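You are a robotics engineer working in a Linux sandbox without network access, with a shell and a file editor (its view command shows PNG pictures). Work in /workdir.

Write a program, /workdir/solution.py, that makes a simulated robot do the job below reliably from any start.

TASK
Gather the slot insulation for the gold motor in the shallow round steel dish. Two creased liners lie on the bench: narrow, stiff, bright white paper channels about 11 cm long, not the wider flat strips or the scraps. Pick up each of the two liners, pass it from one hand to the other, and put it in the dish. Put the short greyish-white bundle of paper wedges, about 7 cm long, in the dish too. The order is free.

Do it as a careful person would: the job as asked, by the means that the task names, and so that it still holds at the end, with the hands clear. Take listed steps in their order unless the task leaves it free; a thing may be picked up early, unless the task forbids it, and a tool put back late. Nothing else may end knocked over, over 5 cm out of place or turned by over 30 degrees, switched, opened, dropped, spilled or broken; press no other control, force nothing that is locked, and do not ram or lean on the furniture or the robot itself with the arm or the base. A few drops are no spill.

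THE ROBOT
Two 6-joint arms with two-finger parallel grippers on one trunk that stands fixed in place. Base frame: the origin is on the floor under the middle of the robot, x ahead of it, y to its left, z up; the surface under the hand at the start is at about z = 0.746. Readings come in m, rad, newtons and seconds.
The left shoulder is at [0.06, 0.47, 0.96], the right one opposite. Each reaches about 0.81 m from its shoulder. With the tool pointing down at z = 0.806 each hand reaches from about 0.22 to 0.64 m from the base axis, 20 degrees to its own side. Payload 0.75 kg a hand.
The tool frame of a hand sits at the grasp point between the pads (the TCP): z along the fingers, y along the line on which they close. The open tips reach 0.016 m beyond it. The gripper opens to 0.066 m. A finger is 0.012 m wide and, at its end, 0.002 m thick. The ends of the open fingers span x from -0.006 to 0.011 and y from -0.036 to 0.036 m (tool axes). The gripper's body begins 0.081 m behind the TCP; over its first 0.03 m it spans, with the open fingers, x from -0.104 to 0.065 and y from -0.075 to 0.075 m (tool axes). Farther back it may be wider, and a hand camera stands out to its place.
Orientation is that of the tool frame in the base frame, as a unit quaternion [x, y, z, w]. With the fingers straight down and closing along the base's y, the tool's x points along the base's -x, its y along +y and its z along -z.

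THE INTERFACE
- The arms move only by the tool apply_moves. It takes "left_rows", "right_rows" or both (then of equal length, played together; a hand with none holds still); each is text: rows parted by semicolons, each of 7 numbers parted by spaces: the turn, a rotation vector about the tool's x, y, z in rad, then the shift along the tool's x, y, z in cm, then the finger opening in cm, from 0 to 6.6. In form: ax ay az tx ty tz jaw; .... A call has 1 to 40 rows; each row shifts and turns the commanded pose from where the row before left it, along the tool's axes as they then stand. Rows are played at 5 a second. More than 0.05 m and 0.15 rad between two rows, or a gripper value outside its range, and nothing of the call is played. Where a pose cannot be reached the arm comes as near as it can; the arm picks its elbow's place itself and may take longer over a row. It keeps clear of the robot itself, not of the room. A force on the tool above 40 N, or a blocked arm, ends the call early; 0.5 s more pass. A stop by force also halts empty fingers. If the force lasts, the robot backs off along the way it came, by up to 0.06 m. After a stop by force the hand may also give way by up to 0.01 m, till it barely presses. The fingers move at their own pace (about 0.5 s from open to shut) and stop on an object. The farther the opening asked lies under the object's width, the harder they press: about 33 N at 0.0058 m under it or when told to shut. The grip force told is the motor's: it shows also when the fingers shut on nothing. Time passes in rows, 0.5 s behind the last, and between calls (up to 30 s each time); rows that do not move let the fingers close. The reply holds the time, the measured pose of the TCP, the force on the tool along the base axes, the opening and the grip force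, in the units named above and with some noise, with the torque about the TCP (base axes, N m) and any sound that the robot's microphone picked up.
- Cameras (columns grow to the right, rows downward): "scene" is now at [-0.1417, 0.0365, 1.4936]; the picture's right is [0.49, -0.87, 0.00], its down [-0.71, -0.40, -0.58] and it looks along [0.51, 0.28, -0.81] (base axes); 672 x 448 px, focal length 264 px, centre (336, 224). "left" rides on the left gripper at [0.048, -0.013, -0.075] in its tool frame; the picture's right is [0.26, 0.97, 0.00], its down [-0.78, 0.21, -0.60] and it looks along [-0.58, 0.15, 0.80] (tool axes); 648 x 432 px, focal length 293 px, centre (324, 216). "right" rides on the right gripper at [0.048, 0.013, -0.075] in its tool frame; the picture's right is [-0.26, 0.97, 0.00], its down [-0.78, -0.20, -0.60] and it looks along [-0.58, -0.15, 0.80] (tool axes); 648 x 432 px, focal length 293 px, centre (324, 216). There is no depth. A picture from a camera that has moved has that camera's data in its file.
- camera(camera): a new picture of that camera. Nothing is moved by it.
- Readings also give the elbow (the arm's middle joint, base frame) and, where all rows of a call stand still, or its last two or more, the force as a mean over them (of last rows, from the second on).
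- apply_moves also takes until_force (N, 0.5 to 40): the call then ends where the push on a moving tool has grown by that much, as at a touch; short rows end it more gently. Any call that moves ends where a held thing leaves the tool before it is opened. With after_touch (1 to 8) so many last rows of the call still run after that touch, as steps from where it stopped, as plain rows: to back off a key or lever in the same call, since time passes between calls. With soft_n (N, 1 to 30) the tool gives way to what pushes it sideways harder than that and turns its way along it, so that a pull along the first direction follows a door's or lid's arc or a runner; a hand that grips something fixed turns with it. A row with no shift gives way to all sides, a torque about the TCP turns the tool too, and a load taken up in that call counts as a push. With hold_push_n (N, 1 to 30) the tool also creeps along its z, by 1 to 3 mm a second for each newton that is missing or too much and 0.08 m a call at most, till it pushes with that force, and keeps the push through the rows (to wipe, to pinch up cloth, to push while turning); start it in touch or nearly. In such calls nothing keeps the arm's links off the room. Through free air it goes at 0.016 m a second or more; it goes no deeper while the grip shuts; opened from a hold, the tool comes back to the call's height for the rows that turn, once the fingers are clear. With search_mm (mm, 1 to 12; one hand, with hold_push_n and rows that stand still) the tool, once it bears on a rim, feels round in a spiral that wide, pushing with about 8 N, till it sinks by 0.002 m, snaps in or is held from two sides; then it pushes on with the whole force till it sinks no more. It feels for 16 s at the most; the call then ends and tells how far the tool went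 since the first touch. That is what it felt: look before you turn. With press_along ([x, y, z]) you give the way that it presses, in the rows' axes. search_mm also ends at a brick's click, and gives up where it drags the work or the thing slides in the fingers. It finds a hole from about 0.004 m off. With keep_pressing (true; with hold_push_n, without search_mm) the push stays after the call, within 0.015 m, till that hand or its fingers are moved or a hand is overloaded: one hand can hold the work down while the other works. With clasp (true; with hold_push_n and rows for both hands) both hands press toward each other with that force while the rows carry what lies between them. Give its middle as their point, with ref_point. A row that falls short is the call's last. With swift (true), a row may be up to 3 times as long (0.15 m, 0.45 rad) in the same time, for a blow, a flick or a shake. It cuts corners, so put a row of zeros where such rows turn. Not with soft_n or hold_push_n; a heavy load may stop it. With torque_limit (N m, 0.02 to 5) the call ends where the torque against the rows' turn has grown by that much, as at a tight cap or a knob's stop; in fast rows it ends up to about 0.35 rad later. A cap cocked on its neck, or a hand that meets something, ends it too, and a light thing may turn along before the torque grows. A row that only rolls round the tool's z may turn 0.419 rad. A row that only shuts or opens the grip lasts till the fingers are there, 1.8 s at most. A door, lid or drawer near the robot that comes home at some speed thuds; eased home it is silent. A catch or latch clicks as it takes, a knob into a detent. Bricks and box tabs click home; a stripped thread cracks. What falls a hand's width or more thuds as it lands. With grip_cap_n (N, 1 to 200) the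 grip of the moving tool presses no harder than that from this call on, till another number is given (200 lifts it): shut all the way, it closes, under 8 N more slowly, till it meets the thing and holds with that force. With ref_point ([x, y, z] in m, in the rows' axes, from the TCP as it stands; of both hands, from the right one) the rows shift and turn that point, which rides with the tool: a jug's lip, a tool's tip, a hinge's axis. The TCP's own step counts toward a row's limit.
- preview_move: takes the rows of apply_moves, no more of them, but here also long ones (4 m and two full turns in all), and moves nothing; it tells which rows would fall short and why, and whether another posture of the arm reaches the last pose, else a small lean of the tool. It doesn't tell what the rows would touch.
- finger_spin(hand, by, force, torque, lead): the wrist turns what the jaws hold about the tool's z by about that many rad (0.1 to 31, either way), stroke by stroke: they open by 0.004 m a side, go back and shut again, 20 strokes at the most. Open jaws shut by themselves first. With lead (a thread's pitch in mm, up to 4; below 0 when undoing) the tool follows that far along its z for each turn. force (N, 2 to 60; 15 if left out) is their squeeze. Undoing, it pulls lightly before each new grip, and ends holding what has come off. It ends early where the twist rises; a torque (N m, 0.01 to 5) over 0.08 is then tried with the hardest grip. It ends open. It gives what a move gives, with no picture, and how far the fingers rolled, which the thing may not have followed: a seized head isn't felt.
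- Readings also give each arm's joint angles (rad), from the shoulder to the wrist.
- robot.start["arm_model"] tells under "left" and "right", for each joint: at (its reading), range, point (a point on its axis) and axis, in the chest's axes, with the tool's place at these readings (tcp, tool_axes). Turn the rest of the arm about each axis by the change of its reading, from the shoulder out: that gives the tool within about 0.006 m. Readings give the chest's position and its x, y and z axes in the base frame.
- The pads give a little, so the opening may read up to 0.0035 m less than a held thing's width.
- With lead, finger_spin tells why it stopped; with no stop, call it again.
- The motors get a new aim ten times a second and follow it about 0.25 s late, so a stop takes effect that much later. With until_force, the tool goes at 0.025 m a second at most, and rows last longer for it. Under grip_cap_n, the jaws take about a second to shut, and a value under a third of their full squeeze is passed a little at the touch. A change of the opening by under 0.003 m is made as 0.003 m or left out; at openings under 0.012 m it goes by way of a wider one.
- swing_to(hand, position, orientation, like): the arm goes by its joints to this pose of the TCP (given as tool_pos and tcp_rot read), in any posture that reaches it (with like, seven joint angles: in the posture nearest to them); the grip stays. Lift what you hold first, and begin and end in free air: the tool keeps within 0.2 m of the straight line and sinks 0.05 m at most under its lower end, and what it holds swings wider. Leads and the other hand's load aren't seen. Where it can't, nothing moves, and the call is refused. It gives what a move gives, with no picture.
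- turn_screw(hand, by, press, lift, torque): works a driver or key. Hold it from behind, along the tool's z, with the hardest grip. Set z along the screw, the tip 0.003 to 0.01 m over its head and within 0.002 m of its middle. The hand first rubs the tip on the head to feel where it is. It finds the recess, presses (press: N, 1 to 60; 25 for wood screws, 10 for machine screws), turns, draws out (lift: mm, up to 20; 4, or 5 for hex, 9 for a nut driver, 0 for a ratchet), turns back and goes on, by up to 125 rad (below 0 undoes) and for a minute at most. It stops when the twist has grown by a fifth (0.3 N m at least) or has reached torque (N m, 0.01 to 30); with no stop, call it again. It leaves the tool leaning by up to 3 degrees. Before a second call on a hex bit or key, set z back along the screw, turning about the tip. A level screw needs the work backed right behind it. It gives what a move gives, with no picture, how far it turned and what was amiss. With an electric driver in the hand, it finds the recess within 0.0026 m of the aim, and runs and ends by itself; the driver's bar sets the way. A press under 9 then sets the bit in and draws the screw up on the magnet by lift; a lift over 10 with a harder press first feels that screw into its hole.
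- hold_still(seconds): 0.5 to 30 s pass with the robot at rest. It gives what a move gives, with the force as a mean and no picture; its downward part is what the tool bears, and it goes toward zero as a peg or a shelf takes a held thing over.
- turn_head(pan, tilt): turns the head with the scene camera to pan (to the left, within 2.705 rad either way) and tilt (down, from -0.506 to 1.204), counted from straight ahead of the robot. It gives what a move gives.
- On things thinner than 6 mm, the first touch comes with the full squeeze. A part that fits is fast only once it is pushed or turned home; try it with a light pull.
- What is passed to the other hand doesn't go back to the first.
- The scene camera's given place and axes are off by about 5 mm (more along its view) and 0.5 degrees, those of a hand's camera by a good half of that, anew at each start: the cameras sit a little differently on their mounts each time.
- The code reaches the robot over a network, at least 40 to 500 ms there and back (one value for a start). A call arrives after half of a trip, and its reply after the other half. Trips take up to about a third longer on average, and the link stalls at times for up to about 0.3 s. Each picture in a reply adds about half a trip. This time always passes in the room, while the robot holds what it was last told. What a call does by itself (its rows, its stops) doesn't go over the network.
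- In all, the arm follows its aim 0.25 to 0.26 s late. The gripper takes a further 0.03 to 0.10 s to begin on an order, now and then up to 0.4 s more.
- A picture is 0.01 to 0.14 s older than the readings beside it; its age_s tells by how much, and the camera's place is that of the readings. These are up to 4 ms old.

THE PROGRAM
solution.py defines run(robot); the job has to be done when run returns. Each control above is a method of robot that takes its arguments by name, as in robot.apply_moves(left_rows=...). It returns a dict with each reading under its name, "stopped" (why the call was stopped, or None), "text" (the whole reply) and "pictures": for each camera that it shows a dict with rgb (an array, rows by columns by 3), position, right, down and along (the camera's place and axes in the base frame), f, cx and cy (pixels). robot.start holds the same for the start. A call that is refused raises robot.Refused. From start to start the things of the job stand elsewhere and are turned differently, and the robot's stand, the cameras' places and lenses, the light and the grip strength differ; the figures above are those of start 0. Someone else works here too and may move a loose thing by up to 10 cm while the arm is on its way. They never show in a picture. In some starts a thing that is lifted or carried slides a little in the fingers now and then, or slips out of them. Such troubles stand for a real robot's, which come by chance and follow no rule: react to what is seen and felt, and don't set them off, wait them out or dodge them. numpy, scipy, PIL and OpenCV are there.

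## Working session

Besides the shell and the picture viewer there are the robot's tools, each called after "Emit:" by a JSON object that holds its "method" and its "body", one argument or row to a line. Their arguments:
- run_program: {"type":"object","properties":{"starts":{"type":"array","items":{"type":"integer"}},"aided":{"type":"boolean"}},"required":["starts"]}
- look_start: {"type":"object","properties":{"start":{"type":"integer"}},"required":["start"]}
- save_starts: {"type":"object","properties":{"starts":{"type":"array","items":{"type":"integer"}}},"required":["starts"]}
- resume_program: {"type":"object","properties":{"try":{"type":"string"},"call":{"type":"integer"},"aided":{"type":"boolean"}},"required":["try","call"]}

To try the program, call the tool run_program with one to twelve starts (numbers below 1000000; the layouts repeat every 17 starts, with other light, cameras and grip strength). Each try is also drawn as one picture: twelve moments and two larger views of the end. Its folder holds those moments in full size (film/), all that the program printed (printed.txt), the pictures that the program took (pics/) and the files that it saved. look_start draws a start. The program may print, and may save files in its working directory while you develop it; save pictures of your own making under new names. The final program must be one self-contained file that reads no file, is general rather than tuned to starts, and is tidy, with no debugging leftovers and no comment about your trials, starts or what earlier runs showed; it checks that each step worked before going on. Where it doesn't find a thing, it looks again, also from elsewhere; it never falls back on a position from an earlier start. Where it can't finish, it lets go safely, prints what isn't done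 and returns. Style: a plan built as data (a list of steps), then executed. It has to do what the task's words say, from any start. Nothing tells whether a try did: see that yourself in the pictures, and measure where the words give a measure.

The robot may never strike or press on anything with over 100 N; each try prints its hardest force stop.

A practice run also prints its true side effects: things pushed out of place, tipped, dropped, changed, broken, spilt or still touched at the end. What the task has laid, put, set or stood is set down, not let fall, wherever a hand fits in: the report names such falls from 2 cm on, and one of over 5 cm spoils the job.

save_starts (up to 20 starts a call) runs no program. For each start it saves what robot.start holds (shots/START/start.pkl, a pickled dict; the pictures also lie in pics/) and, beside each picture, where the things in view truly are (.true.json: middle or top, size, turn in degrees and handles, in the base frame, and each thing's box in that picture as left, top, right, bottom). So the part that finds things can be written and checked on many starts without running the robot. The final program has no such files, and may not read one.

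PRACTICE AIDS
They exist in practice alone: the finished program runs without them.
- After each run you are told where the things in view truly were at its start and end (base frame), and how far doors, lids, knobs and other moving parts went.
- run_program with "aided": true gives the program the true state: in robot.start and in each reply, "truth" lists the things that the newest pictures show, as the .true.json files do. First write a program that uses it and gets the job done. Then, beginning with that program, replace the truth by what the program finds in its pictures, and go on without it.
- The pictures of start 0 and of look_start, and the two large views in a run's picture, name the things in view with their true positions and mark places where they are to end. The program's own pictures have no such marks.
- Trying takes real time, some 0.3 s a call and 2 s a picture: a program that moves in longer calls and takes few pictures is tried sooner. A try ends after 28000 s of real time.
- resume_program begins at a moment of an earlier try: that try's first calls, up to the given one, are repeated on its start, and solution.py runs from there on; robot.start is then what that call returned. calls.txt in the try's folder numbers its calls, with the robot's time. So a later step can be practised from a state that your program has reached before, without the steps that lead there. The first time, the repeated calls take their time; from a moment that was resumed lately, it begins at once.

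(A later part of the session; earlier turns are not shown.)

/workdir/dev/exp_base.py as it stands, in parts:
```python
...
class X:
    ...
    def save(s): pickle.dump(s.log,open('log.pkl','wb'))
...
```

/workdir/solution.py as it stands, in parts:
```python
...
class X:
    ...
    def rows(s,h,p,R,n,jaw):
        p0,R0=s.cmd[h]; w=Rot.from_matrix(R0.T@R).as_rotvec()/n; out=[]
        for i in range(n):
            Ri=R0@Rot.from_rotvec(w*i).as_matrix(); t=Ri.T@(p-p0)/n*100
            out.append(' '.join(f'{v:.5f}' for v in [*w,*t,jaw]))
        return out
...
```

View /workdir/runs/002_start0/film.png

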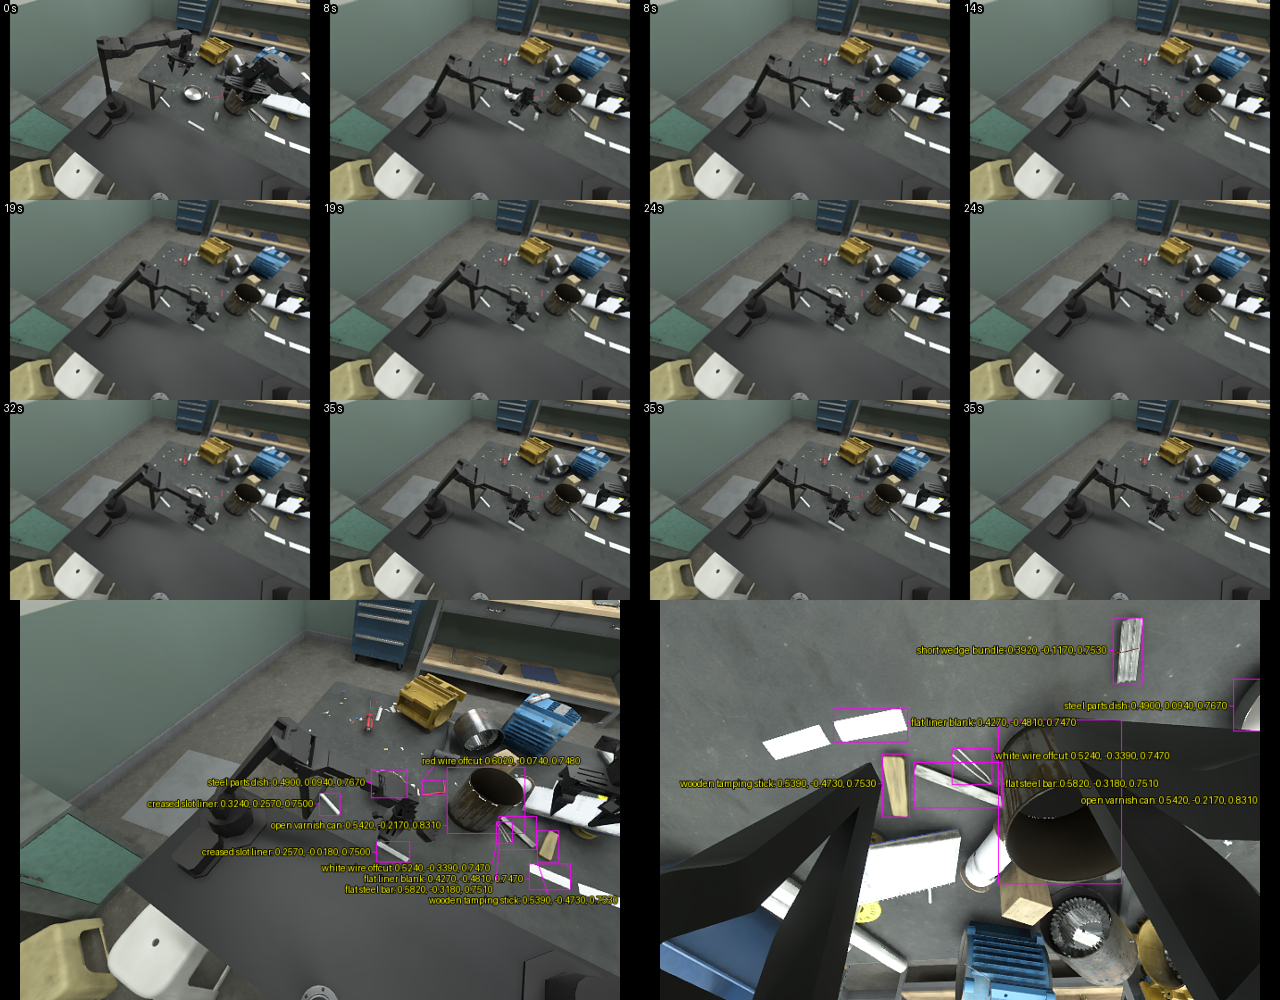

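```bash
cd /workdir; cat > dev/mont.py <<'E'
import sys
from PIL import Image,ImageDraw
def mont(fs,out='pics/v.png',cols=2,sc=1):
    w,h=int(672*sc),int(448*sc)
    im=Image.new('RGB',(w*cols,h*((len(fs)+cols-1)//cols)))
    for i,f in enumerate(fs):
        a=Image.open(f).convert('RGB');a=a.resize((int(a.width*sc),int(a.height*sc)),Image.LANCZOS);ImageDraw.Draw(a).text((3,3),'/'.join(f.split('/')[-3:]),fill=(255,255,0));im.paste(a,(w*(i%cols),h*(i//cols)))
    im.save(out)
if __name__=='__main__': mont(sys.argv[3:],cols=int(sys.argv[1]),sc=float(sys.argv[2]))
E
python3 dev/mont.py 2 1 runs/002_start0/pics/0{07,09,11,23,29}_left.png runs/002_start0/pics/032_scene.png
cat > dev/kin.py <<'E'
import numpy as np
from scipy.spatial.transform import Rotation as Rot
class Kin:
    def __init__(s,start,h):
        m=start['arm_model'][h]; o=np.array([0,0,start['chest position'][2]])
        s.at=np.array(m['at']);s.pt=np.array(m['point'])+o;s.ax=np.array(m['axis']);s.tcp=np.array(m['tcp'])+o;s.R=Rot.from_matrix(np.array(m['tool_axes']).T).as_matrix()
        s.ax/=np.maximum(np.linalg.norm(s.ax,axis=1),1e-9)[:,None]
    def fk(s,q):
        R=np.eye(3);t=np.zeros(3);A=[];P=[]
        for i in range(7):
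            A.append(R@s.ax[i]);P.append(R@s.pt[i]+t)
            r=Rot.from_rotvec(s.ax[i]*(q[i]-s.at[i])).as_matrix()
            t=t+R@(s.pt[i]-r@s.pt[i]);R=R@r
        p=R@s.tcp+t;A=np.array(A)
        return p,R@s.R,np.vstack([np.cross(A,p-np.array(P)).T,A.T])
    def ik(s,p,R,q):
        q=np.array(q,float)
        for _ in range(60):
            a,B,J=s.fk(q);e=np.r_[p-a,Rot.from_matrix(R@B.T).as_rotvec()]
            if np.abs(e).max()<1e-6:break
            d=J.T@np.linalg.solve(J@J.T+1e-5*np.eye(6),e);q+=d*min(1,.3/np.abs(d).max())
        return q
E
cat > dev/an1.py <<'E'
import pickle,sys,numpy as np
from kin import *
np.set_printoptions(precision=1,suppress=True,linewidth=200)
L=pickle.load(open(sys.argv[1]+'/log.pkl','rb'));st=L[0][2];h='left'
k=Kin(st,h);p=np.array(st[h+'_tool_pos']);R=Rot.from_quat(st[h+'_tcp_rot']).as_matrix();q0=np.array(st[h+'_joint angles'])
for i,(n,a,r) in enumerate(L):
    if h+'_rows' not in a or n!='apply_moves': continue
    for row in a[h+'_rows'].split(';'):
        v=np.array(row.split(),float);p=p+R@v[3:6]/100;R=R@Rot.from_rotvec(v[:3]).as_matrix()
    q=np.array(r[h+'_joint angles']);qc=k.ik(p,R,q);f=k.fk(q)
    print(i,'dq',(q-q0)*1e3,'err',(q-qc)*1e3,'fk-read',(f[0]-r[h+'_tool_pos'])*1e3);q0=q
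E
python3 dev/an1.py runs/002_start0
```

```text
1 dq [ 0.  0.  0.  0. -2.  0.  0.] err [ 0.6 -0.3  0.  -1.2 -1.1  2.6  1.4] fk-read [-0.3 -0.   0.5]
2 dq [0. 0. 0. 0. 0. 0. 0.] err [ 0.6 -0.3  0.  -1.2 -1.1  2.6  1.4] fk-read [-0.3 -0.   0.5]
3 dq [0. 0. 0. 0. 0. 0. 0.] err [ 0.6 -0.3  0.  -1.2 -1.1  2.6  1.4] fk-read [-0.3 -0.   0.5]
5 dq [  434.   375.     0.  -129.    -7.  -255. -1213.] err [-3.1 -5.8  0.   4.4 -6.6  6.1  6.6] fk-read [0.4 0.2 0. ]
7 dq [   2.   89.    0.   73.    0. -175.    0.] err [ -1.1  -7.2   0.  -11.   -6.6   9.9   6.6] fk-read [-0.1  0.2  0. ]
9 dq [  0.  58.   0.  23.   0. -80.   0.] err [-1.1 -7.9  0.  -9.5 -6.5 10.1  6.5] fk-read [-0.1  0.5 -0.6]
11 dq [0. 0. 0. 0. 0. 0. 0.] err [-1.1 -7.9  0.  -9.5 -6.5 10.1  6.5] fk-read [-0.1  0.5 -0.6]
12 dq [0. 0. 0. 0. 0. 0. 0.] err [-1.1 -7.9  0.  -9.5 -6.5 10.1  6.5] fk-read [-0.1  0.5 -0.6]
13 dq [0. 0. 0. 0. 0. 4. 0.] err [-1.1  1.   0.  -7.3 -6.5  3.   6.5] fk-read [-0.1  0.3 -0.8]
14 dq [ 0.  0.  0.  1.  0. -6.  0.] err [-1.1 -7.9  0.  -8.5 -6.5  8.1  6.5] fk-read [ 0.2 -0.3  0.4]
15 dq [-5.  7.  0.  0.  0.  0. -9.] err [ 3.  -7.   0.   3.4 -6.5  2.3  6.7] fk-read [-0.2 -0.3  0.2]
16 dq [3. 0. 0. 0. 0. 0. 2.] err [-3.1 -0.9  0.  -8.5 -6.5  8.1 -0.5] fk-read [-0.2 -0.1  0.1]
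17 dq [  0.   0.   0.  25.   0. -14.   0.] err [  0.9  12.8   0.  -10.1  -6.5   6.9   3.6] fk-read [-0.1 -0.3  0. ]
18 dq [  0.   0.   0. -11.   0.   7.   0.] err [-3.1 -0.9  0.   5.5 -6.5  1.1 -0.5] fk-read [-0.  -0.5  0.2]
19 dq [  0.  47.   0.  -1.  -2. -38.   2.] err [ -3.1 -40.7   0.   -1.9  -8.5  56.2   1.5] fk-read [ 0.2  0.8 -0.4]
21 dq [0. 0. 0. 0. 0. 0. 0.] err [ -3.1 -40.7   0.   -1.9  -8.5  56.2   1.5] fk-read [ 0.2  0.8 -0.4]
22 dq [0. 0. 0. 0. 0. 0. 0.] err [ -3.1 -40.7   0.   -1.9  -8.5  56.2   1.5] fk-read [ 0.2  0.8 -0.4]
23 dq [ 2.  0.  0.  0. -5.  0.  3.] err [ -1.1 -40.7   0.   -1.9 -13.5  56.2   4.5] fk-read [-0.1  0.7 -0.4]
25 dq [  0. -82.   0. -23.   4. 129.   0.] err [ -0.4  -7.4   0.  -15.6  -9.5  60.6   5.3] fk-read [-0.1  0.  -0.1]
```

View /workdir/pics/v.png

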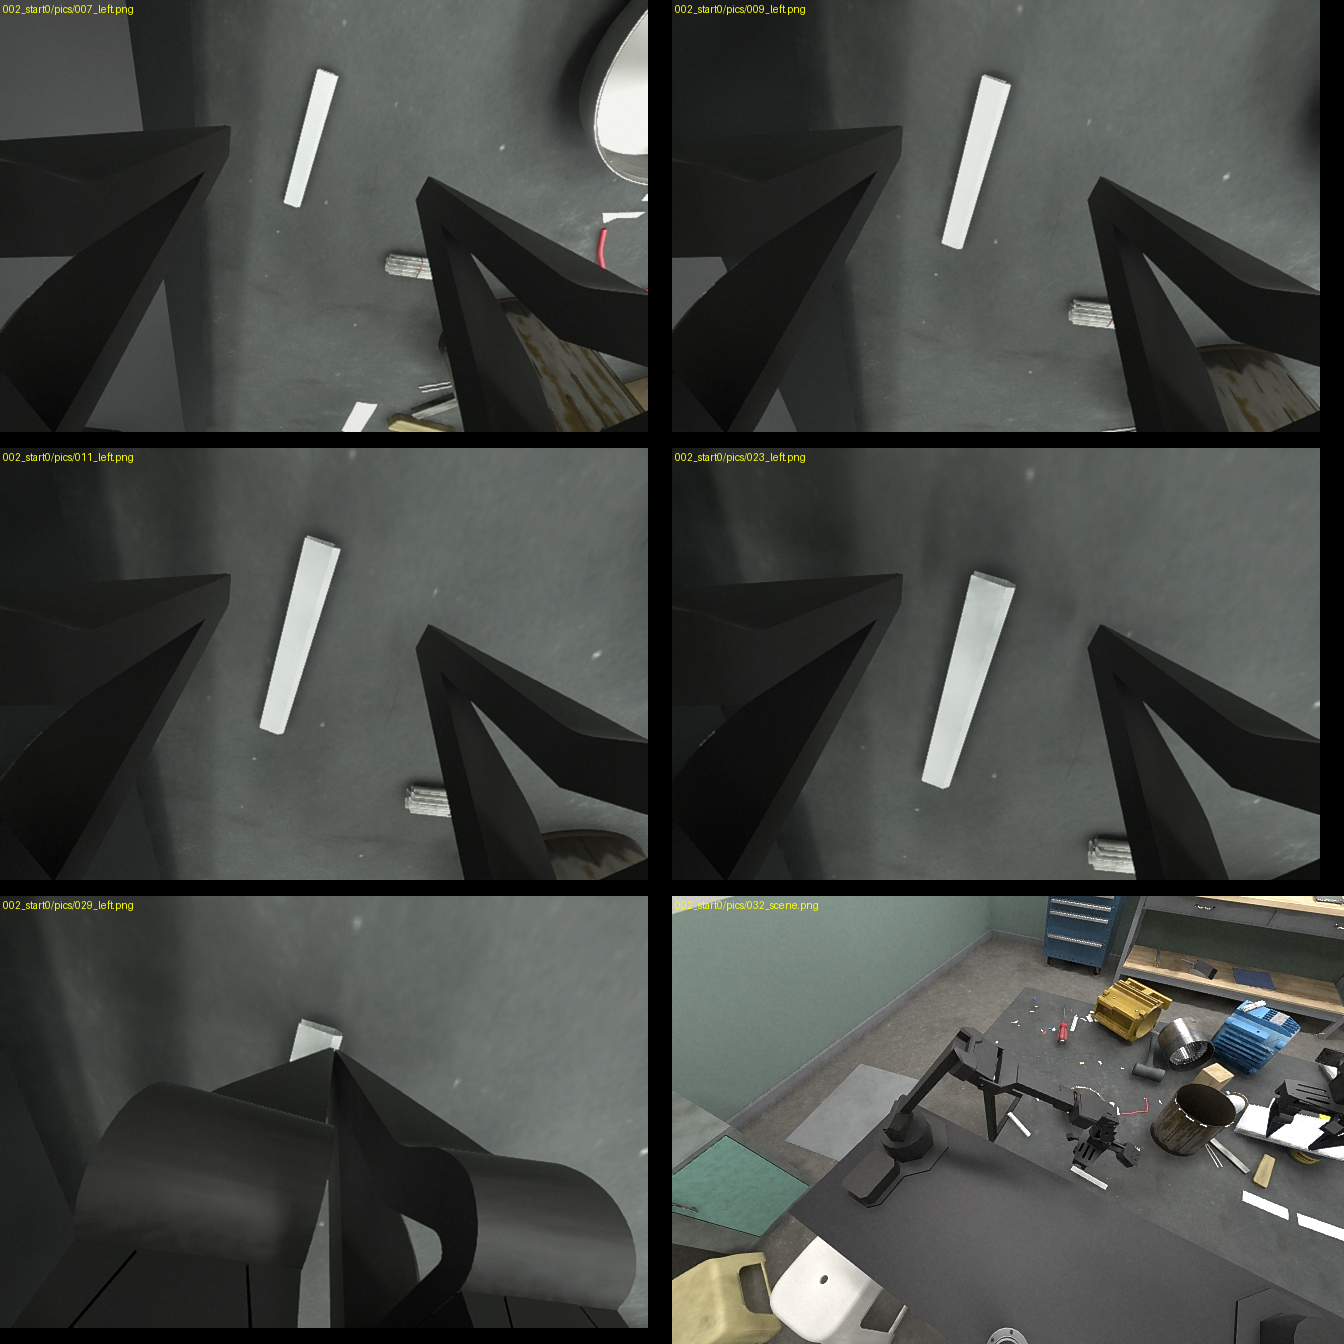

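```bash
cd /workdir; cat > dev/exp_base2.py <<'E'
import pickle, time, os
np.set_printoptions(precision=4,suppress=True,linewidth=220)
class X:
    def __init__(s,robot):
        s.r=robot; s.last=robot.start; s.log=[('start',{},robot.start)]
        H=('left','right')
        s.cmd={h:s.pose(h) for h in H}; s.jaw={h:6.6 for h in H}; s.k={h:Kin(robot.start,h) for h in H}
        s.edge={h:{1:np.array([3,8,0,10,3,0,3])*1e-3,-1:np.array([-3,-18,0,-5,-3,-9,-3])*1e-3} for h in H}
    def pose(s,h): return np.array(s.last[h+'_tool_pos']),Rot.from_quat(s.last[h+'_tcp_rot']).as_matrix()
    def q(s,h): return s.k[h].ik(*s.pose(h),s.last[h+'_joint angles'])
    def call(s,name,**k):
        r=getattr(s.r,name)(**k); s.log.append((name,k,r))
        if 'left_tool_pos' in r: s.last=r
        return r
    def move(s,h,p=None,R=None,jaw=None,step=.03,still=1,tag='',learn=True,relax=False,**kw):
        p0,R0=s.pose(h); p=p0 if p is None else np.array(p); R=R0 if R is None else R; k=s.k[h]
        if jaw is not None: s.jaw[h]=jaw
        w=Rot.from_matrix(R0.T@R).as_rotvec()
        n=int(max(1,np.ceil(np.linalg.norm(p-p0)/step),np.ceil(np.linalg.norm(w)/.11)))
        q=q0=s.q(h); lag=k.ik(*s.cmd[h],q)-q; c,C=s.cmd[h]; rows=[]; sg=np.zeros(7)
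        for i in range(1,n+1):
            q1=k.ik(p0+(p-p0)*i/n,R0@Rot.from_rotvec(w*i/n).as_matrix(),q); d=q1-q; q=q1
            sg=np.where(abs(d)>7e-4/n,np.sign(d),sg)
            lag=np.where(sg>0,s.edge[h][1],np.where(sg<0,s.edge[h][-1],lag))
            if relax: lag=(s.edge[h][1]+s.edge[h][-1])/2
            a,A,_=k.fk(q+lag)
            rows.append(' '.join(f'{v:.5f}' for v in [*Rot.from_matrix(C.T@A).as_rotvec(),*(C.T@(a-c)*100),s.jaw[h]])); c,C=a,A
        rows+=[f'0 0 0 0 0 0 {s.jaw[h]}']*still
        r=s.call('apply_moves',**{h+'_rows':'; '.join(rows)},**kw); s.cmd[h]=(c,C)
        if r['stopped']: s.cmd[h]=s.pose(h)
        q2=s.q(h); got=q+lag-q2
        if learn and not r['stopped']:
            for j in range(7):
                if sg[j] and (abs(q2[j]-q0[j])>.002 or sg[j]*(got[j]-s.edge[h][sg[j]][j])>0): s.edge[h][sg[j]][j]=got[j]
        s.show(h,tag,r,p,R); print('      sg',sg.astype(int),'dq',np.round((q2-q0)*1e3),'lag',np.round(got*1e3,1)); return r
    def settle(s,h,p,R,tag='',**kw):
        for i in range(4):
            s.move(h,p,R,tag=tag+str(i),**kw)
            if np.linalg.norm(s.pose(h)[0]-p)<.001: break
    def grip(s,h,jaw,**kw):
        s.jaw[h]=jaw; p,R=s.pose(h); r=s.call('apply_moves',**{h+'_rows':f'0 0 0 0 0 0 {jaw}; 0 0 0 0 0 0 {jaw}'},**kw); s.show(h,'grip',r,p,R)
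    def swing(s,h,p,R,tag='',**k):
        r=s.call('swing_to',hand=h,position=[float(v) for v in p],orientation=[float(v) for v in Rot.from_matrix(R).as_quat()],**k); s.cmd[h]=(np.array(p),R); s.show(h,tag,r,p,R); print('     q',r[h+'_joint angles']); return r
    def show(s,h,tag,r,p,R):
        q,Q=s.pose(h)
        print(len(s.log)-1,tag,h[0],'t',r['time_s'],'at',q,'err',np.round((q-p)*1e3,1),np.round(np.degrees(Rot.from_matrix(Q@R.T).as_rotvec()),1),'F',r[h+'_ft_force'],'w',r[h+'_grip_width'],r[h+'_grip_force'],r['stopped'] or '',[l for l in r['text'].split('\n') if not l.startswith(('left_','right_','chest','head','time_s','left joints','right joints'))] or '')
    def cam(s,c,name='creased'):
        r=s.call('camera',camera=c); print('   cam',c,len(s.log)-1,[(t['centre'],t['yaw'],t['tilt']) for t in r.get('truth',[]) if name in t['name']]); return r
    def save(s): pickle.dump(s.log,open('log.pkl','wb'))
def frame(x,z):
    x=np.array(x,float);z=np.array(z,float);return np.column_stack([x,np.cross(z,x),z])
def down(a): return frame([-np.cos(a),-np.sin(a),0],[0,0,-1.])
E
cat > dev/exp2.py <<'E'
def run(robot):
    x=X(robot)
    try:
        things=robot.start['truth']
        L=[t for t in things if 'creased' in t['name']]; L.sort(key=lambda t:t['centre'][1]); t=L[0]
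        c=np.array(t['centre']); a=np.radians(t['yaw']+90); h='left'
        if np.sin(a)>0: a-=np.pi
        x.move('right',[.3,-.25,1.05])
        R=down(a); g=c+R[:,0]*.03
        x.settle(h,g+[0,0,.1],R,tag='above'); x.cam(h)
        x.settle(h,g+[0,0,.04],R,tag='above',jaw=4); x.cam(h)
        for dz in np.arange(.02,-.012,-.003):
            x.move(h,g+[0,0,dz],R,step=.005,learn=False,tag='down')
            if x.pose(h)[0][2]-(g[2]+dz)>.005: break
        x.move(h,relax=True,learn=False,tag='relax'); x.cam(h)
        x.grip(h,0,grip_cap_n=8); x.cam(h)
        x.move(h,g+[0,0,.17],R,tag='lift'); x.cam(h)
        al=np.radians(15); H=np.array([.33,0,.9])
        RL=frame([np.cos(al),np.sin(al),0],[np.sin(al),-np.cos(al),0]); RR=frame([-np.cos(al),np.sin(al),0],[np.sin(al),np.cos(al),0])
        pl=H+RL[:,0]*.03-RL[:,2]*.012; pr=H-RL[:,0]*.02-RR[:,2]*.006
        ql=x.k[h].ik(pl,RL,[.9,0,0,2,0,-1,1.5]); print(ql); x.swing(h,pl,RL,like=[float(v) for v in ql]); x.settle(h,pl,RL); x.cam(h)
        h='right'; p=pr+RL[:,2]*.09
        qr=x.k[h].ik(p,RR,[.9,0,0,2,0,-1,1.5]); print(qr); x.swing(h,p,RR,like=[float(v) for v in qr])
        for d in(.09,.06,.03):
            x.settle(h,pr+RL[:,2]*d,RR); x.cam(h)
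        x.cam('scene')
        x.settle(h,pr,RR,step=.01); x.cam(h); x.cam('left'); x.cam('scene')
    finally: x.save()
E
cat dev/kin.py dev/exp_base2.py dev/exp2.py > solution.py
```

```text
(no output)
```

Emit:
{"method": "run_program", "body": {
  "starts": [0],
  "aided": true
}}

```text
start 0: the program crashed; ended at 25 s after 21 calls; force stops 0; side effects: liner is still touched; picture: runs/003_start0/film.png
truly, at the start (base frame, m): creased slot liner middle [0.324, 0.257, 0.75], turned 155.0 degrees; steel parts dish middle [0.49, 0.094, 0.767], turned 98.0 degrees; creased slot liner middle [0.257, -0.018, 0.75], turned -5.0 degrees; short wedge bundle middle [0.392, -0.117, 0.753], turned 93.0 degrees; paper scrap middle [0.459, 0.25, 0.747], turned 93.0 degrees; open varnish can middle [0.542, -0.217, 0.831], turned 113.0 degrees; paper offcut middle [0.567, 0.005, 0.746], its own corners [[0.553, 0.01, 0.746], [0.556, -0.006, 0.746], [0.581, -0.001, 0.746], [0.578, 0.015, 0.746]], 100% lying open; paper scrap middle [0.549, -0.025, 0.747], turned 93.0 degrees
truly, at the end (base frame, m): creased slot liner middle [0.324, 0.257, 0.75], turned 155.0 degrees; steel parts dish middle [0.49, 0.094, 0.767], turned 98.0 degrees; creased slot liner middle [0.261, -0.019, 0.902], turned -3.0 degrees; short wedge bundle middle [0.392, -0.117, 0.753], turned 93.0 degrees; paper scrap middle [0.549, -0.025, 0.747], turned 93.0 degrees; open varnish can middle [0.542, -0.217, 0.831], turned 113.0 degrees; paper offcut middle [0.567, 0.005, 0.746], its own corners [[0.553, 0.01, 0.746], [0.556, -0.006, 0.746], [0.581, -0.001, 0.746], [0.578, 0.015, 0.746]], 100% lying open; white wire offcut middle [0.524, -0.339, 0.747], turned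 93.0 degrees; red wire offcut middle [0.602, -0.074, 0.748], turned 93.0 degrees; flat liner blank middle [0.427, -0.481, 0.747], its own corners [[0.443, -0.425, 0.746], [0.409, -0.425, 0.746], [0.411, -0.537, 0.746], [0.445, -0.537, 0.746]], 100% lying open; flat steel bar middle [0.582, -0.318, 0.751], turned 147.0 degrees; wooden tamping stick middle [0.539, -0.473, 0.753], turned 77.0 degrees
  1.6  11.6   0.   -9.6  13.1  -3.7 -10.2]
13 down l t 17.0 at [0.2606 0.0111 0.7626] err [ 1.  -0.8  4.6] [-0.4 -0.2  0.4] F [-3.5, 10.7, 10.0] w 0.0398 0.1  
      sg [ 0  1  0 -1  1  0 -1] dq [-1. -0.  0.  1.  2. -1. -2.] lag [  2.5  17.7   0.  -10.2  10.8  -3.1 -17.9]
14 down l t 18.2 at [0.2609 0.0109 0.7626] err [ 1.3 -1.   7.6] [-0.3 -0.1  0.4] F [-7.0, 17.4, 15.9] w 0.0393 0.0  
      sg [ 1  1  0 -1  1 -1 -1] dq [-1.  2.  0. -4.  1.  4. -1.] lag [  2.8  21.8   0.   -6.4  10.  -18.4 -16.8]
15 relax l t 19.3 at [0.2608 0.0112 0.7627] err [-0.1  0.3  0.1] [ 0.1  0.1 -0.1] F [-3.4, 5.9, 3.8] w 0.0395 0.1  
      sg [0 0 0 0 0 0 0] dq [-0. -0.  0. -0.  1.  2. -2.] lag [-0.7 -8.2  0.   2.6  2.7 -6.4 -4.5]
   cam left 16 [([0.324, 0.257, 0.75], 155.0, 0), ([0.257, -0.018, 0.75], -5.0, 0)]
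17 grip l t 22.2 at [0.2618 0.0116 0.7629] err [1.  0.4 0.2] [ 0.1 -0.2 -0.2] F [-3.1, 6.4, 0.6] w 0.0146 5.5  
   cam left 18 [([0.324, 0.257, 0.75], 155.0, 0), ([0.266, -0.018, 0.75], -2.0, 1)]
19 lift l t 24.5 at [0.2585 0.0115 0.9153] err [-1.1 -0.4 -4.7] [ 0.3 -0.  -0.5] F [0.1, 2.6, -8.3] w 0.0146 5.5  
      sg [ 1 -1  0 -1  1  1 -1] dq [   6. -221.    0. -150.    2.  381.   -7.] lag [ -2.1 -30.7   0.  -10.6  12.5   6.7  -6.6]
   cam left 20 [([0.324, 0.257, 0.75], 155.0, 0), ([0.261, -0.019, 0.902], -3.0, 2)]
[ 0.8127  0.6214  0.      2.0648 -0.5417 -1.1735 -1.3428]
Traceback (most recent call last):
  File "solution.py", line 95, in run
    ql=x.k[h].ik(pl,RL,[.9,0,0,2,0,-1,1.5]); print(ql); x.swing(h,pl,RL,like=[float(v) for v in ql]); x.settle(h,pl,RL); x.cam(h)
                                                        ~~~~~~~^^^^^^^^^^^^^^^^^^^^^^^^^^^^^^^^^^^^^
  File "solution.py", line 65, in swing
    r=s.call('swing_to',hand=h,position=[float(v) for v in p],orientation=[float(v) for v in Rot.from_matrix(R).as_quat()],**k); s.cmd[h]=(np.array(p),R); s.show(h,tag,r,p,R); print('     q',r[h+'_joint angles']); return r
  File "solution.py", line 34, in call
    r=getattr(s.r,name)(**k); s.log.append((name,k,r))
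Refused: it found no way there; nothing moved
```

```bash
cd /workdir; head -28 runs/003_start0/printed.txt | cut -c1-200;  python3 dev/mont.py 2 1 $(ls runs/003_start0/pics/*left.png | tail -4)
```

```text
1  r t 2.0 at [ 0.3007 -0.2524  1.0499] err [ 0.7 -2.4 -0.1] [ 0.1  0.2 -0. ] F [11.0, 10.9, 5.6] w 0.066 0.1  
      sg [-1 -1  0  1 -1 -1 -1] dq [-316. -365.    0.  555.    1. -188. -316.] lag [  6.4 -15.5   0.    6.9  -7.1 -10.    6.6]
2 above0 l t 6.1 at [0.2609 0.0128 0.8495] err [ 1.3  0.9 -0.5] [-0.  -0.2  0.2] F [-7.0, 17.3, 1.9] w 0.066 0.1  
      sg [ 1  1  0 -1  1 -1 -1] dq [  435.   439.     0.   -60.    -3.  -394. -1216.] lag [ 5.1  9.2  0.  -8.9  5.8 -5.  -5.8]
3 above1 l t 7.2 at [0.2591 0.0102 0.8498] err [-0.5 -1.7 -0.2] [-0.2 -0.3 -0.1] F [-7.0, 17.6, 0.0] w 0.066 0.0  
      sg [ 1  1  0 -1  1  1 -1] dq [ 6.  3.  0. -6. -1. -1.  1.] lag [ 1.3  7.8  0.  -7.1 10.   4.6 -9.5]
4 above2 l t 8.2 at [0.2591 0.0127 0.8486] err [-0.5  0.8 -1.4] [ 0.3  0.1 -0.1] F [5.4, -13.6, -1.8] w 0.066 0.0  
      sg [-1 -1  0  1  1  1 -1] dq [-4.  2.  0.  1.  4.  8. -5.] lag [ -3.3 -21.    0.   10.4   9.9   0.9  -7.9]
5 above3 l t 9.3 at [0.2594 0.0132 0.8486] err [-0.2  1.3 -1.4] [0.4 0.1 0.2] F [3.0, -6.1, -3.1] w 0.066 0.1  
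      sg [ 0 -1  0  0  0 -1  1] dq [-0. -1.  0.  1. -2.  0.  6.] lag [ -3.3 -23.3   0.    9.5  11.9  -8.8  -1.7]
   cam left 6 [([0.324, 0.257, 0.75], 155.0, 0), ([0.257, -0.018, 0.75], -5.0, 0)]
7 above0 l t 10.8 at [0.2597 0.0117 0.7899] err [ 0.1 -0.2 -0.1] [0.  0.  0.2] F [2.0, -5.1, 5.1] w 0.04 0.1  
      sg [ 0  1  0  1  1 -1 -1] dq [  -0.   96.    0.   40.    2. -143.   -1.] lag [ -3.3   7.    0.   11.5   9.9  -9.1 -11.7]
   cam left 8 [([0.324, 0.257, 0.75], 155.0, 0), ([0.257, -0.018, 0.75], -5.0, 0)]
9 down l t 12.7 at [0.2599 0.0124 0.7701] err [0.3 0.5 0.1] [-0.1  0.1 -0.2] F [0.7, -4.5, 5.4] w 0.04 0.1  
      sg [ 0  1  0  1  0 -1 -1] dq [ -2.  35.   0.   9.   2. -45. -10.] lag [-1.6  8.6  0.   8.7  7.6 -7.3 -5.4]
10 down l t 13.8 at [0.2621 0.0119 0.7672] err [2.5 0.  0.2] [ 0.1 -0.6 -0.1] F [-5.7, 16.8, 3.6] w 0.04 0.1  
      sg [ 1  1  0 -1 -1 -1  1] dq [  1.   8.   0.  -5. -14.  -6.  10.] lag [ 2.   6.3  0.  -5.   8.5 -7.5 -5.5]
11 down l t 14.8 at [0.2597 0.0125 0.7639] err [ 0.1  0.6 -0.1] [-0.1 -0.1 -0.4] F [1.9, -3.7, 5.0] w 0.04 0.1  
      sg [ 1  1  0  1  1 -1 -1] dq [  0.   3.   0.   8.  11.  -9. -11.] lag [ 1.6  9.4  0.   6.2 10.7 -4.4 -4.2]
12 down l t 15.9 at [0.2605 0.0111 0.7627] err [ 0.9 -0.8  1.7] [-0.3 -0.3  0.4] F [-7.0, 19.8, 6.9] w 0.0398 0.1  
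      sg [ 0  1  0 -1  1 -1  1] dq [ 0.  4.  0. -3. -2. -7. 16.] lag [  1.6  11.6   0.   -9.6  13.1  -3.7 -10.2]
13 down l t 17.0 at [0.2606 0.0111 0.7626] err [ 1.  -0.8  4.6] [-0.4 -0.2  0.4] F [-3.5, 10.7, 10.0] w 0.0398 0.1  
      sg [ 0  1  0 -1  1  0 -1] dq [-1. -0.  0.  1.  2. -1. -2.] lag [  2.5  17.7   0.  -10.2  10.8  -3.1 -17.9]
14 down l t 18.2 at [0.2609 0.0109 0.7626] err [ 1.3 -1.   7.6] [-0.3 -0.1  0.4] F [-7.0, 17.4, 15.9] w 0.0393 0.0  
      sg [ 1  1  0 -1  1 -1 -1] dq [-1.  2.  0. -4.  1.  4. -1.] lag [  2.8  21.8   0.   -6.4  10.  -18.4 -16.8]
15 relax l t 19.3 at [0.2608 0.0112 0.7627] err [-0.1  0.3  0.1] [ 0.1  0.1 -0.1] F [-3.4, 5.9, 3.8] w 0.0395 0.1  
      sg [0 0 0 0 0 0 0] dq [-0. -0.  0. -0.  1.  2. -2.] lag [-0.7 -8.2  0.   2.6  2.7 -6.4 -4.5]
```

View /workdir/pics/v.png

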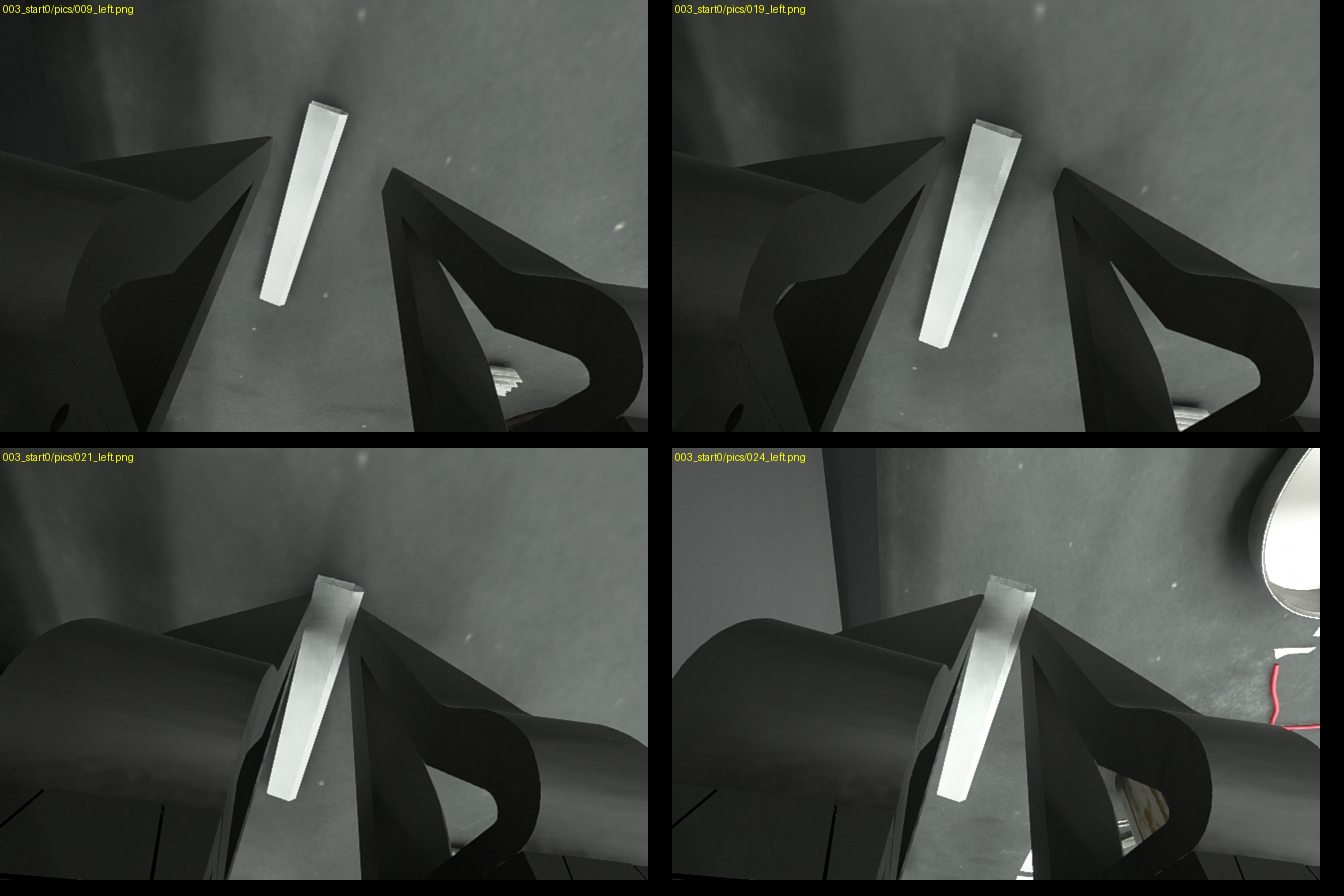

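```bash
cd /workdir; cat >> dev/exp_base2.py <<'E'
def jmove(s,h,q1,tag='jmove'):
    k=s.k[h]; c,C=s.cmd[h]; q0=k.ik(c,C,s.q(h)); n=4
    while True:
        P=[k.fk(q0+(q1-q0)*i/n)[:2] for i in range(n+1)]
        st=[(Rot.from_matrix(A.T@B).as_rotvec(),A.T@(b-a)) for (a,A),(b,B) in zip(P,P[1:])]
        if max(np.linalg.norm(w) for w,t in st)<.13 and max(np.linalg.norm(t) for w,t in st)<.035: break
        n+=1
    rows=[' '.join(f'{v:.5f}' for v in [*w,*(t*100),s.jaw[h]]) for w,t in st]
    print('minz',min(p[0][2] for p in P),n)
    for i in range(0,n,40): r=s.call('apply_moves',**{h+'_rows':'; '.join(rows[i:i+40])})
    s.cmd[h]=P[-1]; s.show(h,tag,r,*P[-1]); print('     q',r[h+'_joint angles'],q1)
X.jmove=jmove
E
cat > dev/exp3.py <<'E'
def run(robot):
    x=X(robot)
    try:
        things=robot.start['truth']
        L=[t for t in things if 'creased' in t['name']]; L.sort(key=lambda t:t['centre'][1]); t=L[0]
        c=np.array(t['centre']); a=np.radians(t['yaw']+90); h='left'
        if np.sin(a)>0: a-=np.pi
        x.move('right',[.3,-.25,1.05])
        R=down(a); g=c+R[:,0]*.02+[-.008,0,0]
        x.move(h,g+[0,0,.1],R,tag='above')
        x.move(h,g+[0,0,.04],R,tag='above',jaw=4)
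        x.move(h,g+[0,0,.007],R,step=.005,learn=False,tag='down')
        x.move(h,relax=True,learn=False,tag='relax')
        x.grip(h,0,grip_cap_n=8)
        x.move(h,g+[0,0,.17],R,tag='lift'); x.cam(h)
        al=np.radians(15); H=np.array([.33,0,.92]); ql=[.9,0,0,2,0,-1,-1.5]; qr=[.9,0,0,2,0,-1,1.5]
        for roll in (0,.7,1.4,0.7):
            W=Rot.from_rotvec([0,roll,0]).as_matrix(); h='left'
            RL=W@frame([np.cos(al),np.sin(al),0],[np.sin(al),-np.cos(al),0]); RR=W@frame([-np.cos(al),np.sin(al),0],[np.sin(al),np.cos(al),0])
            pl=H+RL[:,0]*.03-RL[:,2]*.012; pr=H-RL[:,0]*.02-RR[:,2]*.006
            ql=x.k[h].ik(pl,RL,ql); x.jmove(h,ql); x.move(h,pl,RL)
            h='right'; p=pr+RL[:,2]*.08
            qr=x.k[h].ik(p,RR,qr); x.jmove(h,qr)
            for d in(.07,.035):
                x.move(h,pr+RL[:,2]*d,RR); x.cam(h)
            x.cam('scene')
            x.move(h,p,RR)
    finally: x.save()
E
cat dev/kin.py dev/exp_base2.py dev/exp3.py > solution.py; python3 -c "
from PIL import Image
a=Image.open('runs/003_start0/pics/019_left.png').crop((220,100,380,360)).resize((640,1040),Image.BICUBIC);a.save('pics/z.png')"
```

```text
(no output)
```

Emit:
{"method": "run_program", "body": {
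  "starts": [0],
  "aided": true
}}

```text
start 0: the program crashed; ended at 44 s after 30 calls; force stops 0; side effects: liner is still touched; picture: runs/004_start0/film.png
truly, at the start (base frame, m): creased slot liner middle [0.324, 0.257, 0.75], turned 155.0 degrees; steel parts dish middle [0.49, 0.094, 0.767], turned 98.0 degrees; creased slot liner middle [0.257, -0.018, 0.75], turned -5.0 degrees; short wedge bundle middle [0.392, -0.117, 0.753], turned 93.0 degrees; paper scrap middle [0.459, 0.25, 0.747], turned 93.0 degrees; open varnish can middle [0.542, -0.217, 0.831], turned 113.0 degrees; paper offcut middle [0.567, 0.005, 0.746], its own corners [[0.553, 0.01, 0.746], [0.556, -0.006, 0.746], [0.581, -0.001, 0.746], [0.578, 0.015, 0.746]], 100% lying open; paper scrap middle [0.549, -0.025, 0.747], turned 93.0 degrees
truly, at the end (base frame, m): creased slot liner middle [0.324, 0.257, 0.75], turned 155.0 degrees; steel parts dish middle [0.49, 0.094, 0.767], turned 98.0 degrees; creased slot liner middle [0.349, 0.004, 0.914], turned 0.0 degrees; short wedge bundle middle [0.392, -0.117, 0.753], turned 93.0 degrees; paper scrap middle [0.549, -0.025, 0.747], turned 93.0 degrees; paper offcut middle [0.567, 0.005, 0.746], its own corners [[0.553, 0.01, 0.746], [0.556, -0.006, 0.746], [0.581, -0.001, 0.746], [0.578, 0.015, 0.746]], 100% lying open; open varnish can middle [0.542, -0.217, 0.831], turned 113.0 degrees; red wire offcut middle [0.602, -0.074, 0.748], turned 93.0 degrees; white wire offcut middle [0.524, -0.339, 0.747], turned 93.0 degrees; flat steel bar middle [0.582, -0.318, 0.751], turned 147.0 degrees; flat liner blank middle [0.427, -0.481, 0.747], its own corners [[0.443, -0.425, 0.746], [0.409, -0.425,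 0.746], [0.411, -0.537, 0.746], [0.445, -0.537, 0.746]], 100% lying open
2.] lag [ -2.  -18.7   0.   -8.6  -1.8   0.2  -6. ]
   cam right 22 [([0.324, 0.257, 0.75], 155.0, 0), ([0.345, 0.005, 0.909], -4.0, 77)]
23  r t 37.1 at [ 0.3216 -0.0448  0.9272] err [ 0.6 -0.  -0.4] [-0.  -0.3 -0. ] F [-7.4, -10.0, 4.2] w 0.066 0.1  
      sg [ 1  1  0 -1  1  1  1] dq [ 92.  20.   0. -72.  79.  69.  -2.] lag [-1.1 15.6  0.  -7.5 -3.   1.6 -0.1]
   cam right 24 [([0.324, 0.257, 0.75], 155.0, 0), ([0.345, 0.005, 0.909], -4.0, 77)]
   cam scene 25 [([0.324, 0.257, 0.75], 155.0, 0), ([0.345, 0.005, 0.909], -4.0, 77)]
26  r t 38.9 at [ 0.3295 -0.0879  0.9189] err [-0.4  0.3 -1.2] [-0.2  0.2  0.1] F [8.1, 9.8, -11.0] w 0.066 0.1  
      sg [-1 -1  0  1 -1 -1  1] dq [-121.  -18.    0.   88. -108.  -89.    5.] lag [ -6.4 -20.8   0.    7.3  -5.2  -6.9  -3.8]
minz 0.8945044940821116 6
27 jmove l t 40.7 at [0.332  0.0209 0.8889] err [-2.4  1.5 -5.6] [ 0.6  0.4 -0. ] F [-6.7, 5.2, -1.8] w 0.0146 5.1  
     q [0.773, 0.52, 0.0, 2.032, -0.988, -0.913, 0.333] [ 0.7705  0.5137  0.      2.0221 -0.9915 -0.9131  0.338 ]
28  l t 41.8 at [0.3339 0.0192 0.8941] err [-0.5 -0.2 -0.4] [ 0.3 -0.1 -0.2] F [-1.7, 1.5, -10.5] w 0.0146 4.7  
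      sg [-1 -1  0 -1 -1  0  1] dq [-1. -7.  0. -9. -9.  4.  7.] lag [ -1.8 -24.8   0.   -5.4   9.   -5.5  -6.6]
minz 0.9201634962828033 6
29 jmove r t 43.3 at [ 0.3246 -0.0875  0.9167] err [-5.4  0.7 -3.5] [  1.2 -18.5   0.8] F [-2.5, -1.8, -8.4] w 0.066 0.1  ['right hand out of reach, approached as far as the arm can: row 4 (row 4: joint 6 at its end (1 is at the shoulder); short by 0.001 m and 0.105 rad)']
     q [0.658, 0.358, 0.0, 2.272, -0.963, -1.03, 3.06] [ 0.6257  0.3467  0.      2.2153 -1.1229 -0.9978  3.4999]
Traceback (most recent call last):
  File "solution.py", line 111, in run
    x.move(h,pr+RL[:,2]*d,RR); x.cam(h)
    ~~~~~~^^^^^^^^^^^^^^^^^^^
  File "solution.py", line 51, in move
    r=s.call('apply_moves',**{h+'_rows':'; '.join(rows)},**kw); s.cmd[h]=(c,C)
  File "solution.py", line 34, in call
    r=getattr(s.r,name)(**k); s.log.append((name,k,r))
Refused: row 1 steps farther than a row can; nothing moved
```

View /workdir/pics/z.png

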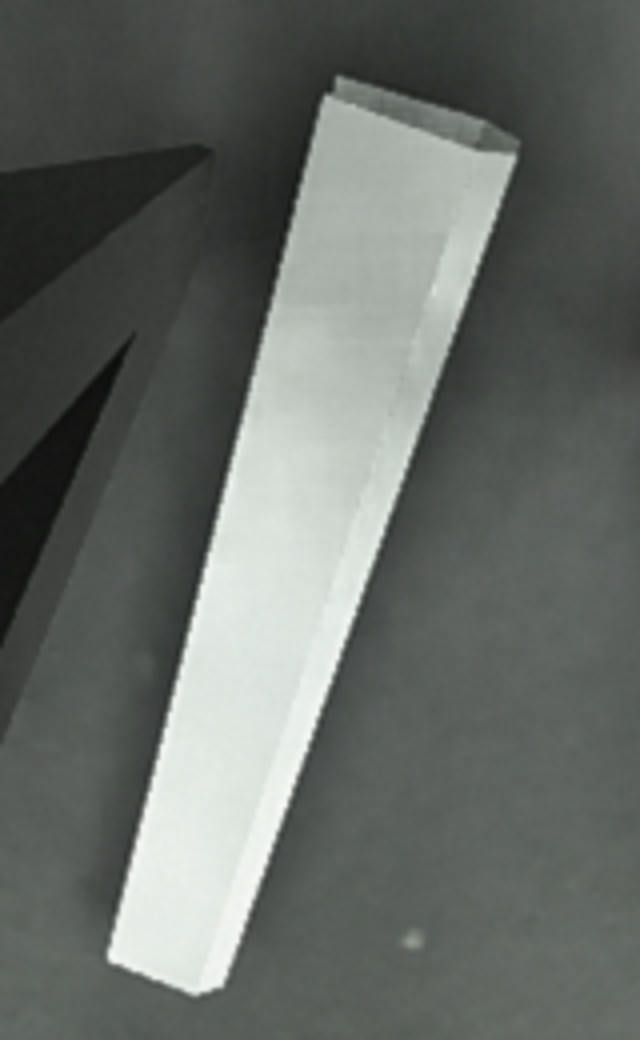

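```bash
cd /workdir; sed -n 10,42p runs/004_start0/printed.txt | grep -v ' sg ' | cut -c1-200;  python3 dev/mont.py 2 1 $(ls runs/004_start0/pics/*right.png | tail -4) $(ls runs/004_start0/pics/*scene.png | tail -2)
```

```text
6 grip l t 13.6 at [0.2531 0.0034 0.7629] err [1.6 0.8 0.1] [ 0.2 -0.2 -0.3] F [-2.4, 7.7, 0.0] w 0.0146 5.4  
7 lift l t 15.6 at [0.2494 0.0029 0.9121] err [-1.3  1.  -7.9] [1.1 0.4 0.3] F [-0.3, 2.3, -9.2] w 0.0146 5.4  
   cam left 8 [([0.324, 0.257, 0.75], 155.0, 0), ([0.253, -0.018, 0.899], -2.0, 5)]
minz 0.8738076908865594 16
9 jmove l t 19.8 at [0.3557 0.0173 0.9072] err [ -0.2  -2.1 -12.8] [1.5 1.3 0. ] F [7.9, -9.5, -11.0] w 0.0146 5.5  
     q [0.817, 0.583, 0.0, 2.068, -0.552, -1.112, -1.307] [ 0.8127  0.5606  0.      2.0763 -0.5532 -1.1314 -1.3147]
10  l t 20.8 at [0.3561 0.0198 0.9253] err [0.2 0.4 5.3] [-0.2 -0.8 -0.2] F [8.1, -10.0, -9.8] w 0.0146 6.0  
minz 0.9109267248108651 19
11 jmove r t 25.4 at [ 0.3312 -0.0857  0.9284] err [1.4 2.5 8.4] [ 0.3 -0.8 -0.2] F [1.6, 2.5, 7.4] w 0.066 0.1  
     q [0.717, 0.44, 0.0, 2.328, -0.621, -1.271, 1.773] [ 0.713   0.4613  0.      2.3346 -0.6254 -1.2868  1.7697]
12  r t 26.5 at [ 0.3252 -0.0777  0.9262] err [-2.   0.9  6.2] [0.7 0.1 0.1] F [-6.1, -7.0, 8.8] w 0.066 0.0  
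   cam right 13 [([0.324, 0.257, 0.75], 155.0, 0), ([0.345, 0.004, 0.916], -60.0, 86)]
14  r t 28.0 at [ 0.3189 -0.0451  0.9186] err [ 0.7 -0.3 -1.4] [0.  0.3 0. ] F [-6.0, -8.9, 6.8] w 0.066 0.1  
   cam right 15 [([0.324, 0.257, 0.75], 155.0, 0), ([0.345, 0.004, 0.916], -60.0, 85)]
   cam scene 16 [([0.324, 0.257, 0.75], 155.0, 0), ([0.345, 0.004, 0.916], -60.0, 85)]
17  r t 29.7 at [ 0.3258 -0.0855  0.918 ] err [-4.   2.7 -2. ] [0.2 0.7 0.6] F [7.7, 8.2, -11.7] w 0.066 0.1  
minz 0.9033328349966904 6
18 jmove l t 31.6 at [0.3467 0.021  0.8894] err [ -3.1   1.6 -13.9] [ 1.4  0.8 -0.1] F [-2.5, 2.8, -9.3] w 0.0146 4.9  
     q [0.803, 0.541, 0.0, 2.07, -0.712, -0.946, -0.534] [ 0.8004  0.5185  0.      2.0652 -0.71   -0.9497 -0.5311]
19  l t 32.7 at [0.3481 0.0201 0.8997] err [-1.7  0.7 -3.6] [ 0.6  0.1 -0.2] F [-1.9, 2.0, -8.6] w 0.0146 4.8  
minz 0.920106881529315 6
20 jmove r t 34.5 at [ 0.3265 -0.089   0.91  ] err [ -3.4  -0.8 -10.1] [-0.7  1.3 -0. ] F [-1.2, 0.3, -13.0] w 0.066 0.1  
     q [0.691, 0.377, 0.0, 2.318, -0.791, -1.052, 2.59] [ 0.6863  0.3578  0.      2.3096 -0.7998 -1.0505  2.5916]
21  r t 35.6 at [ 0.3277 -0.0784  0.9226] err [-0.2  0.2  0.8] [-0.  -0.1 -0.1] F [0.3, -2.7, -12.1] w 0.066 0.1  
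   cam right 22 [([0.324, 0.257, 0.75], 155.0, 0), ([0.345, 0.005, 0.909], -4.0, 77)]
```

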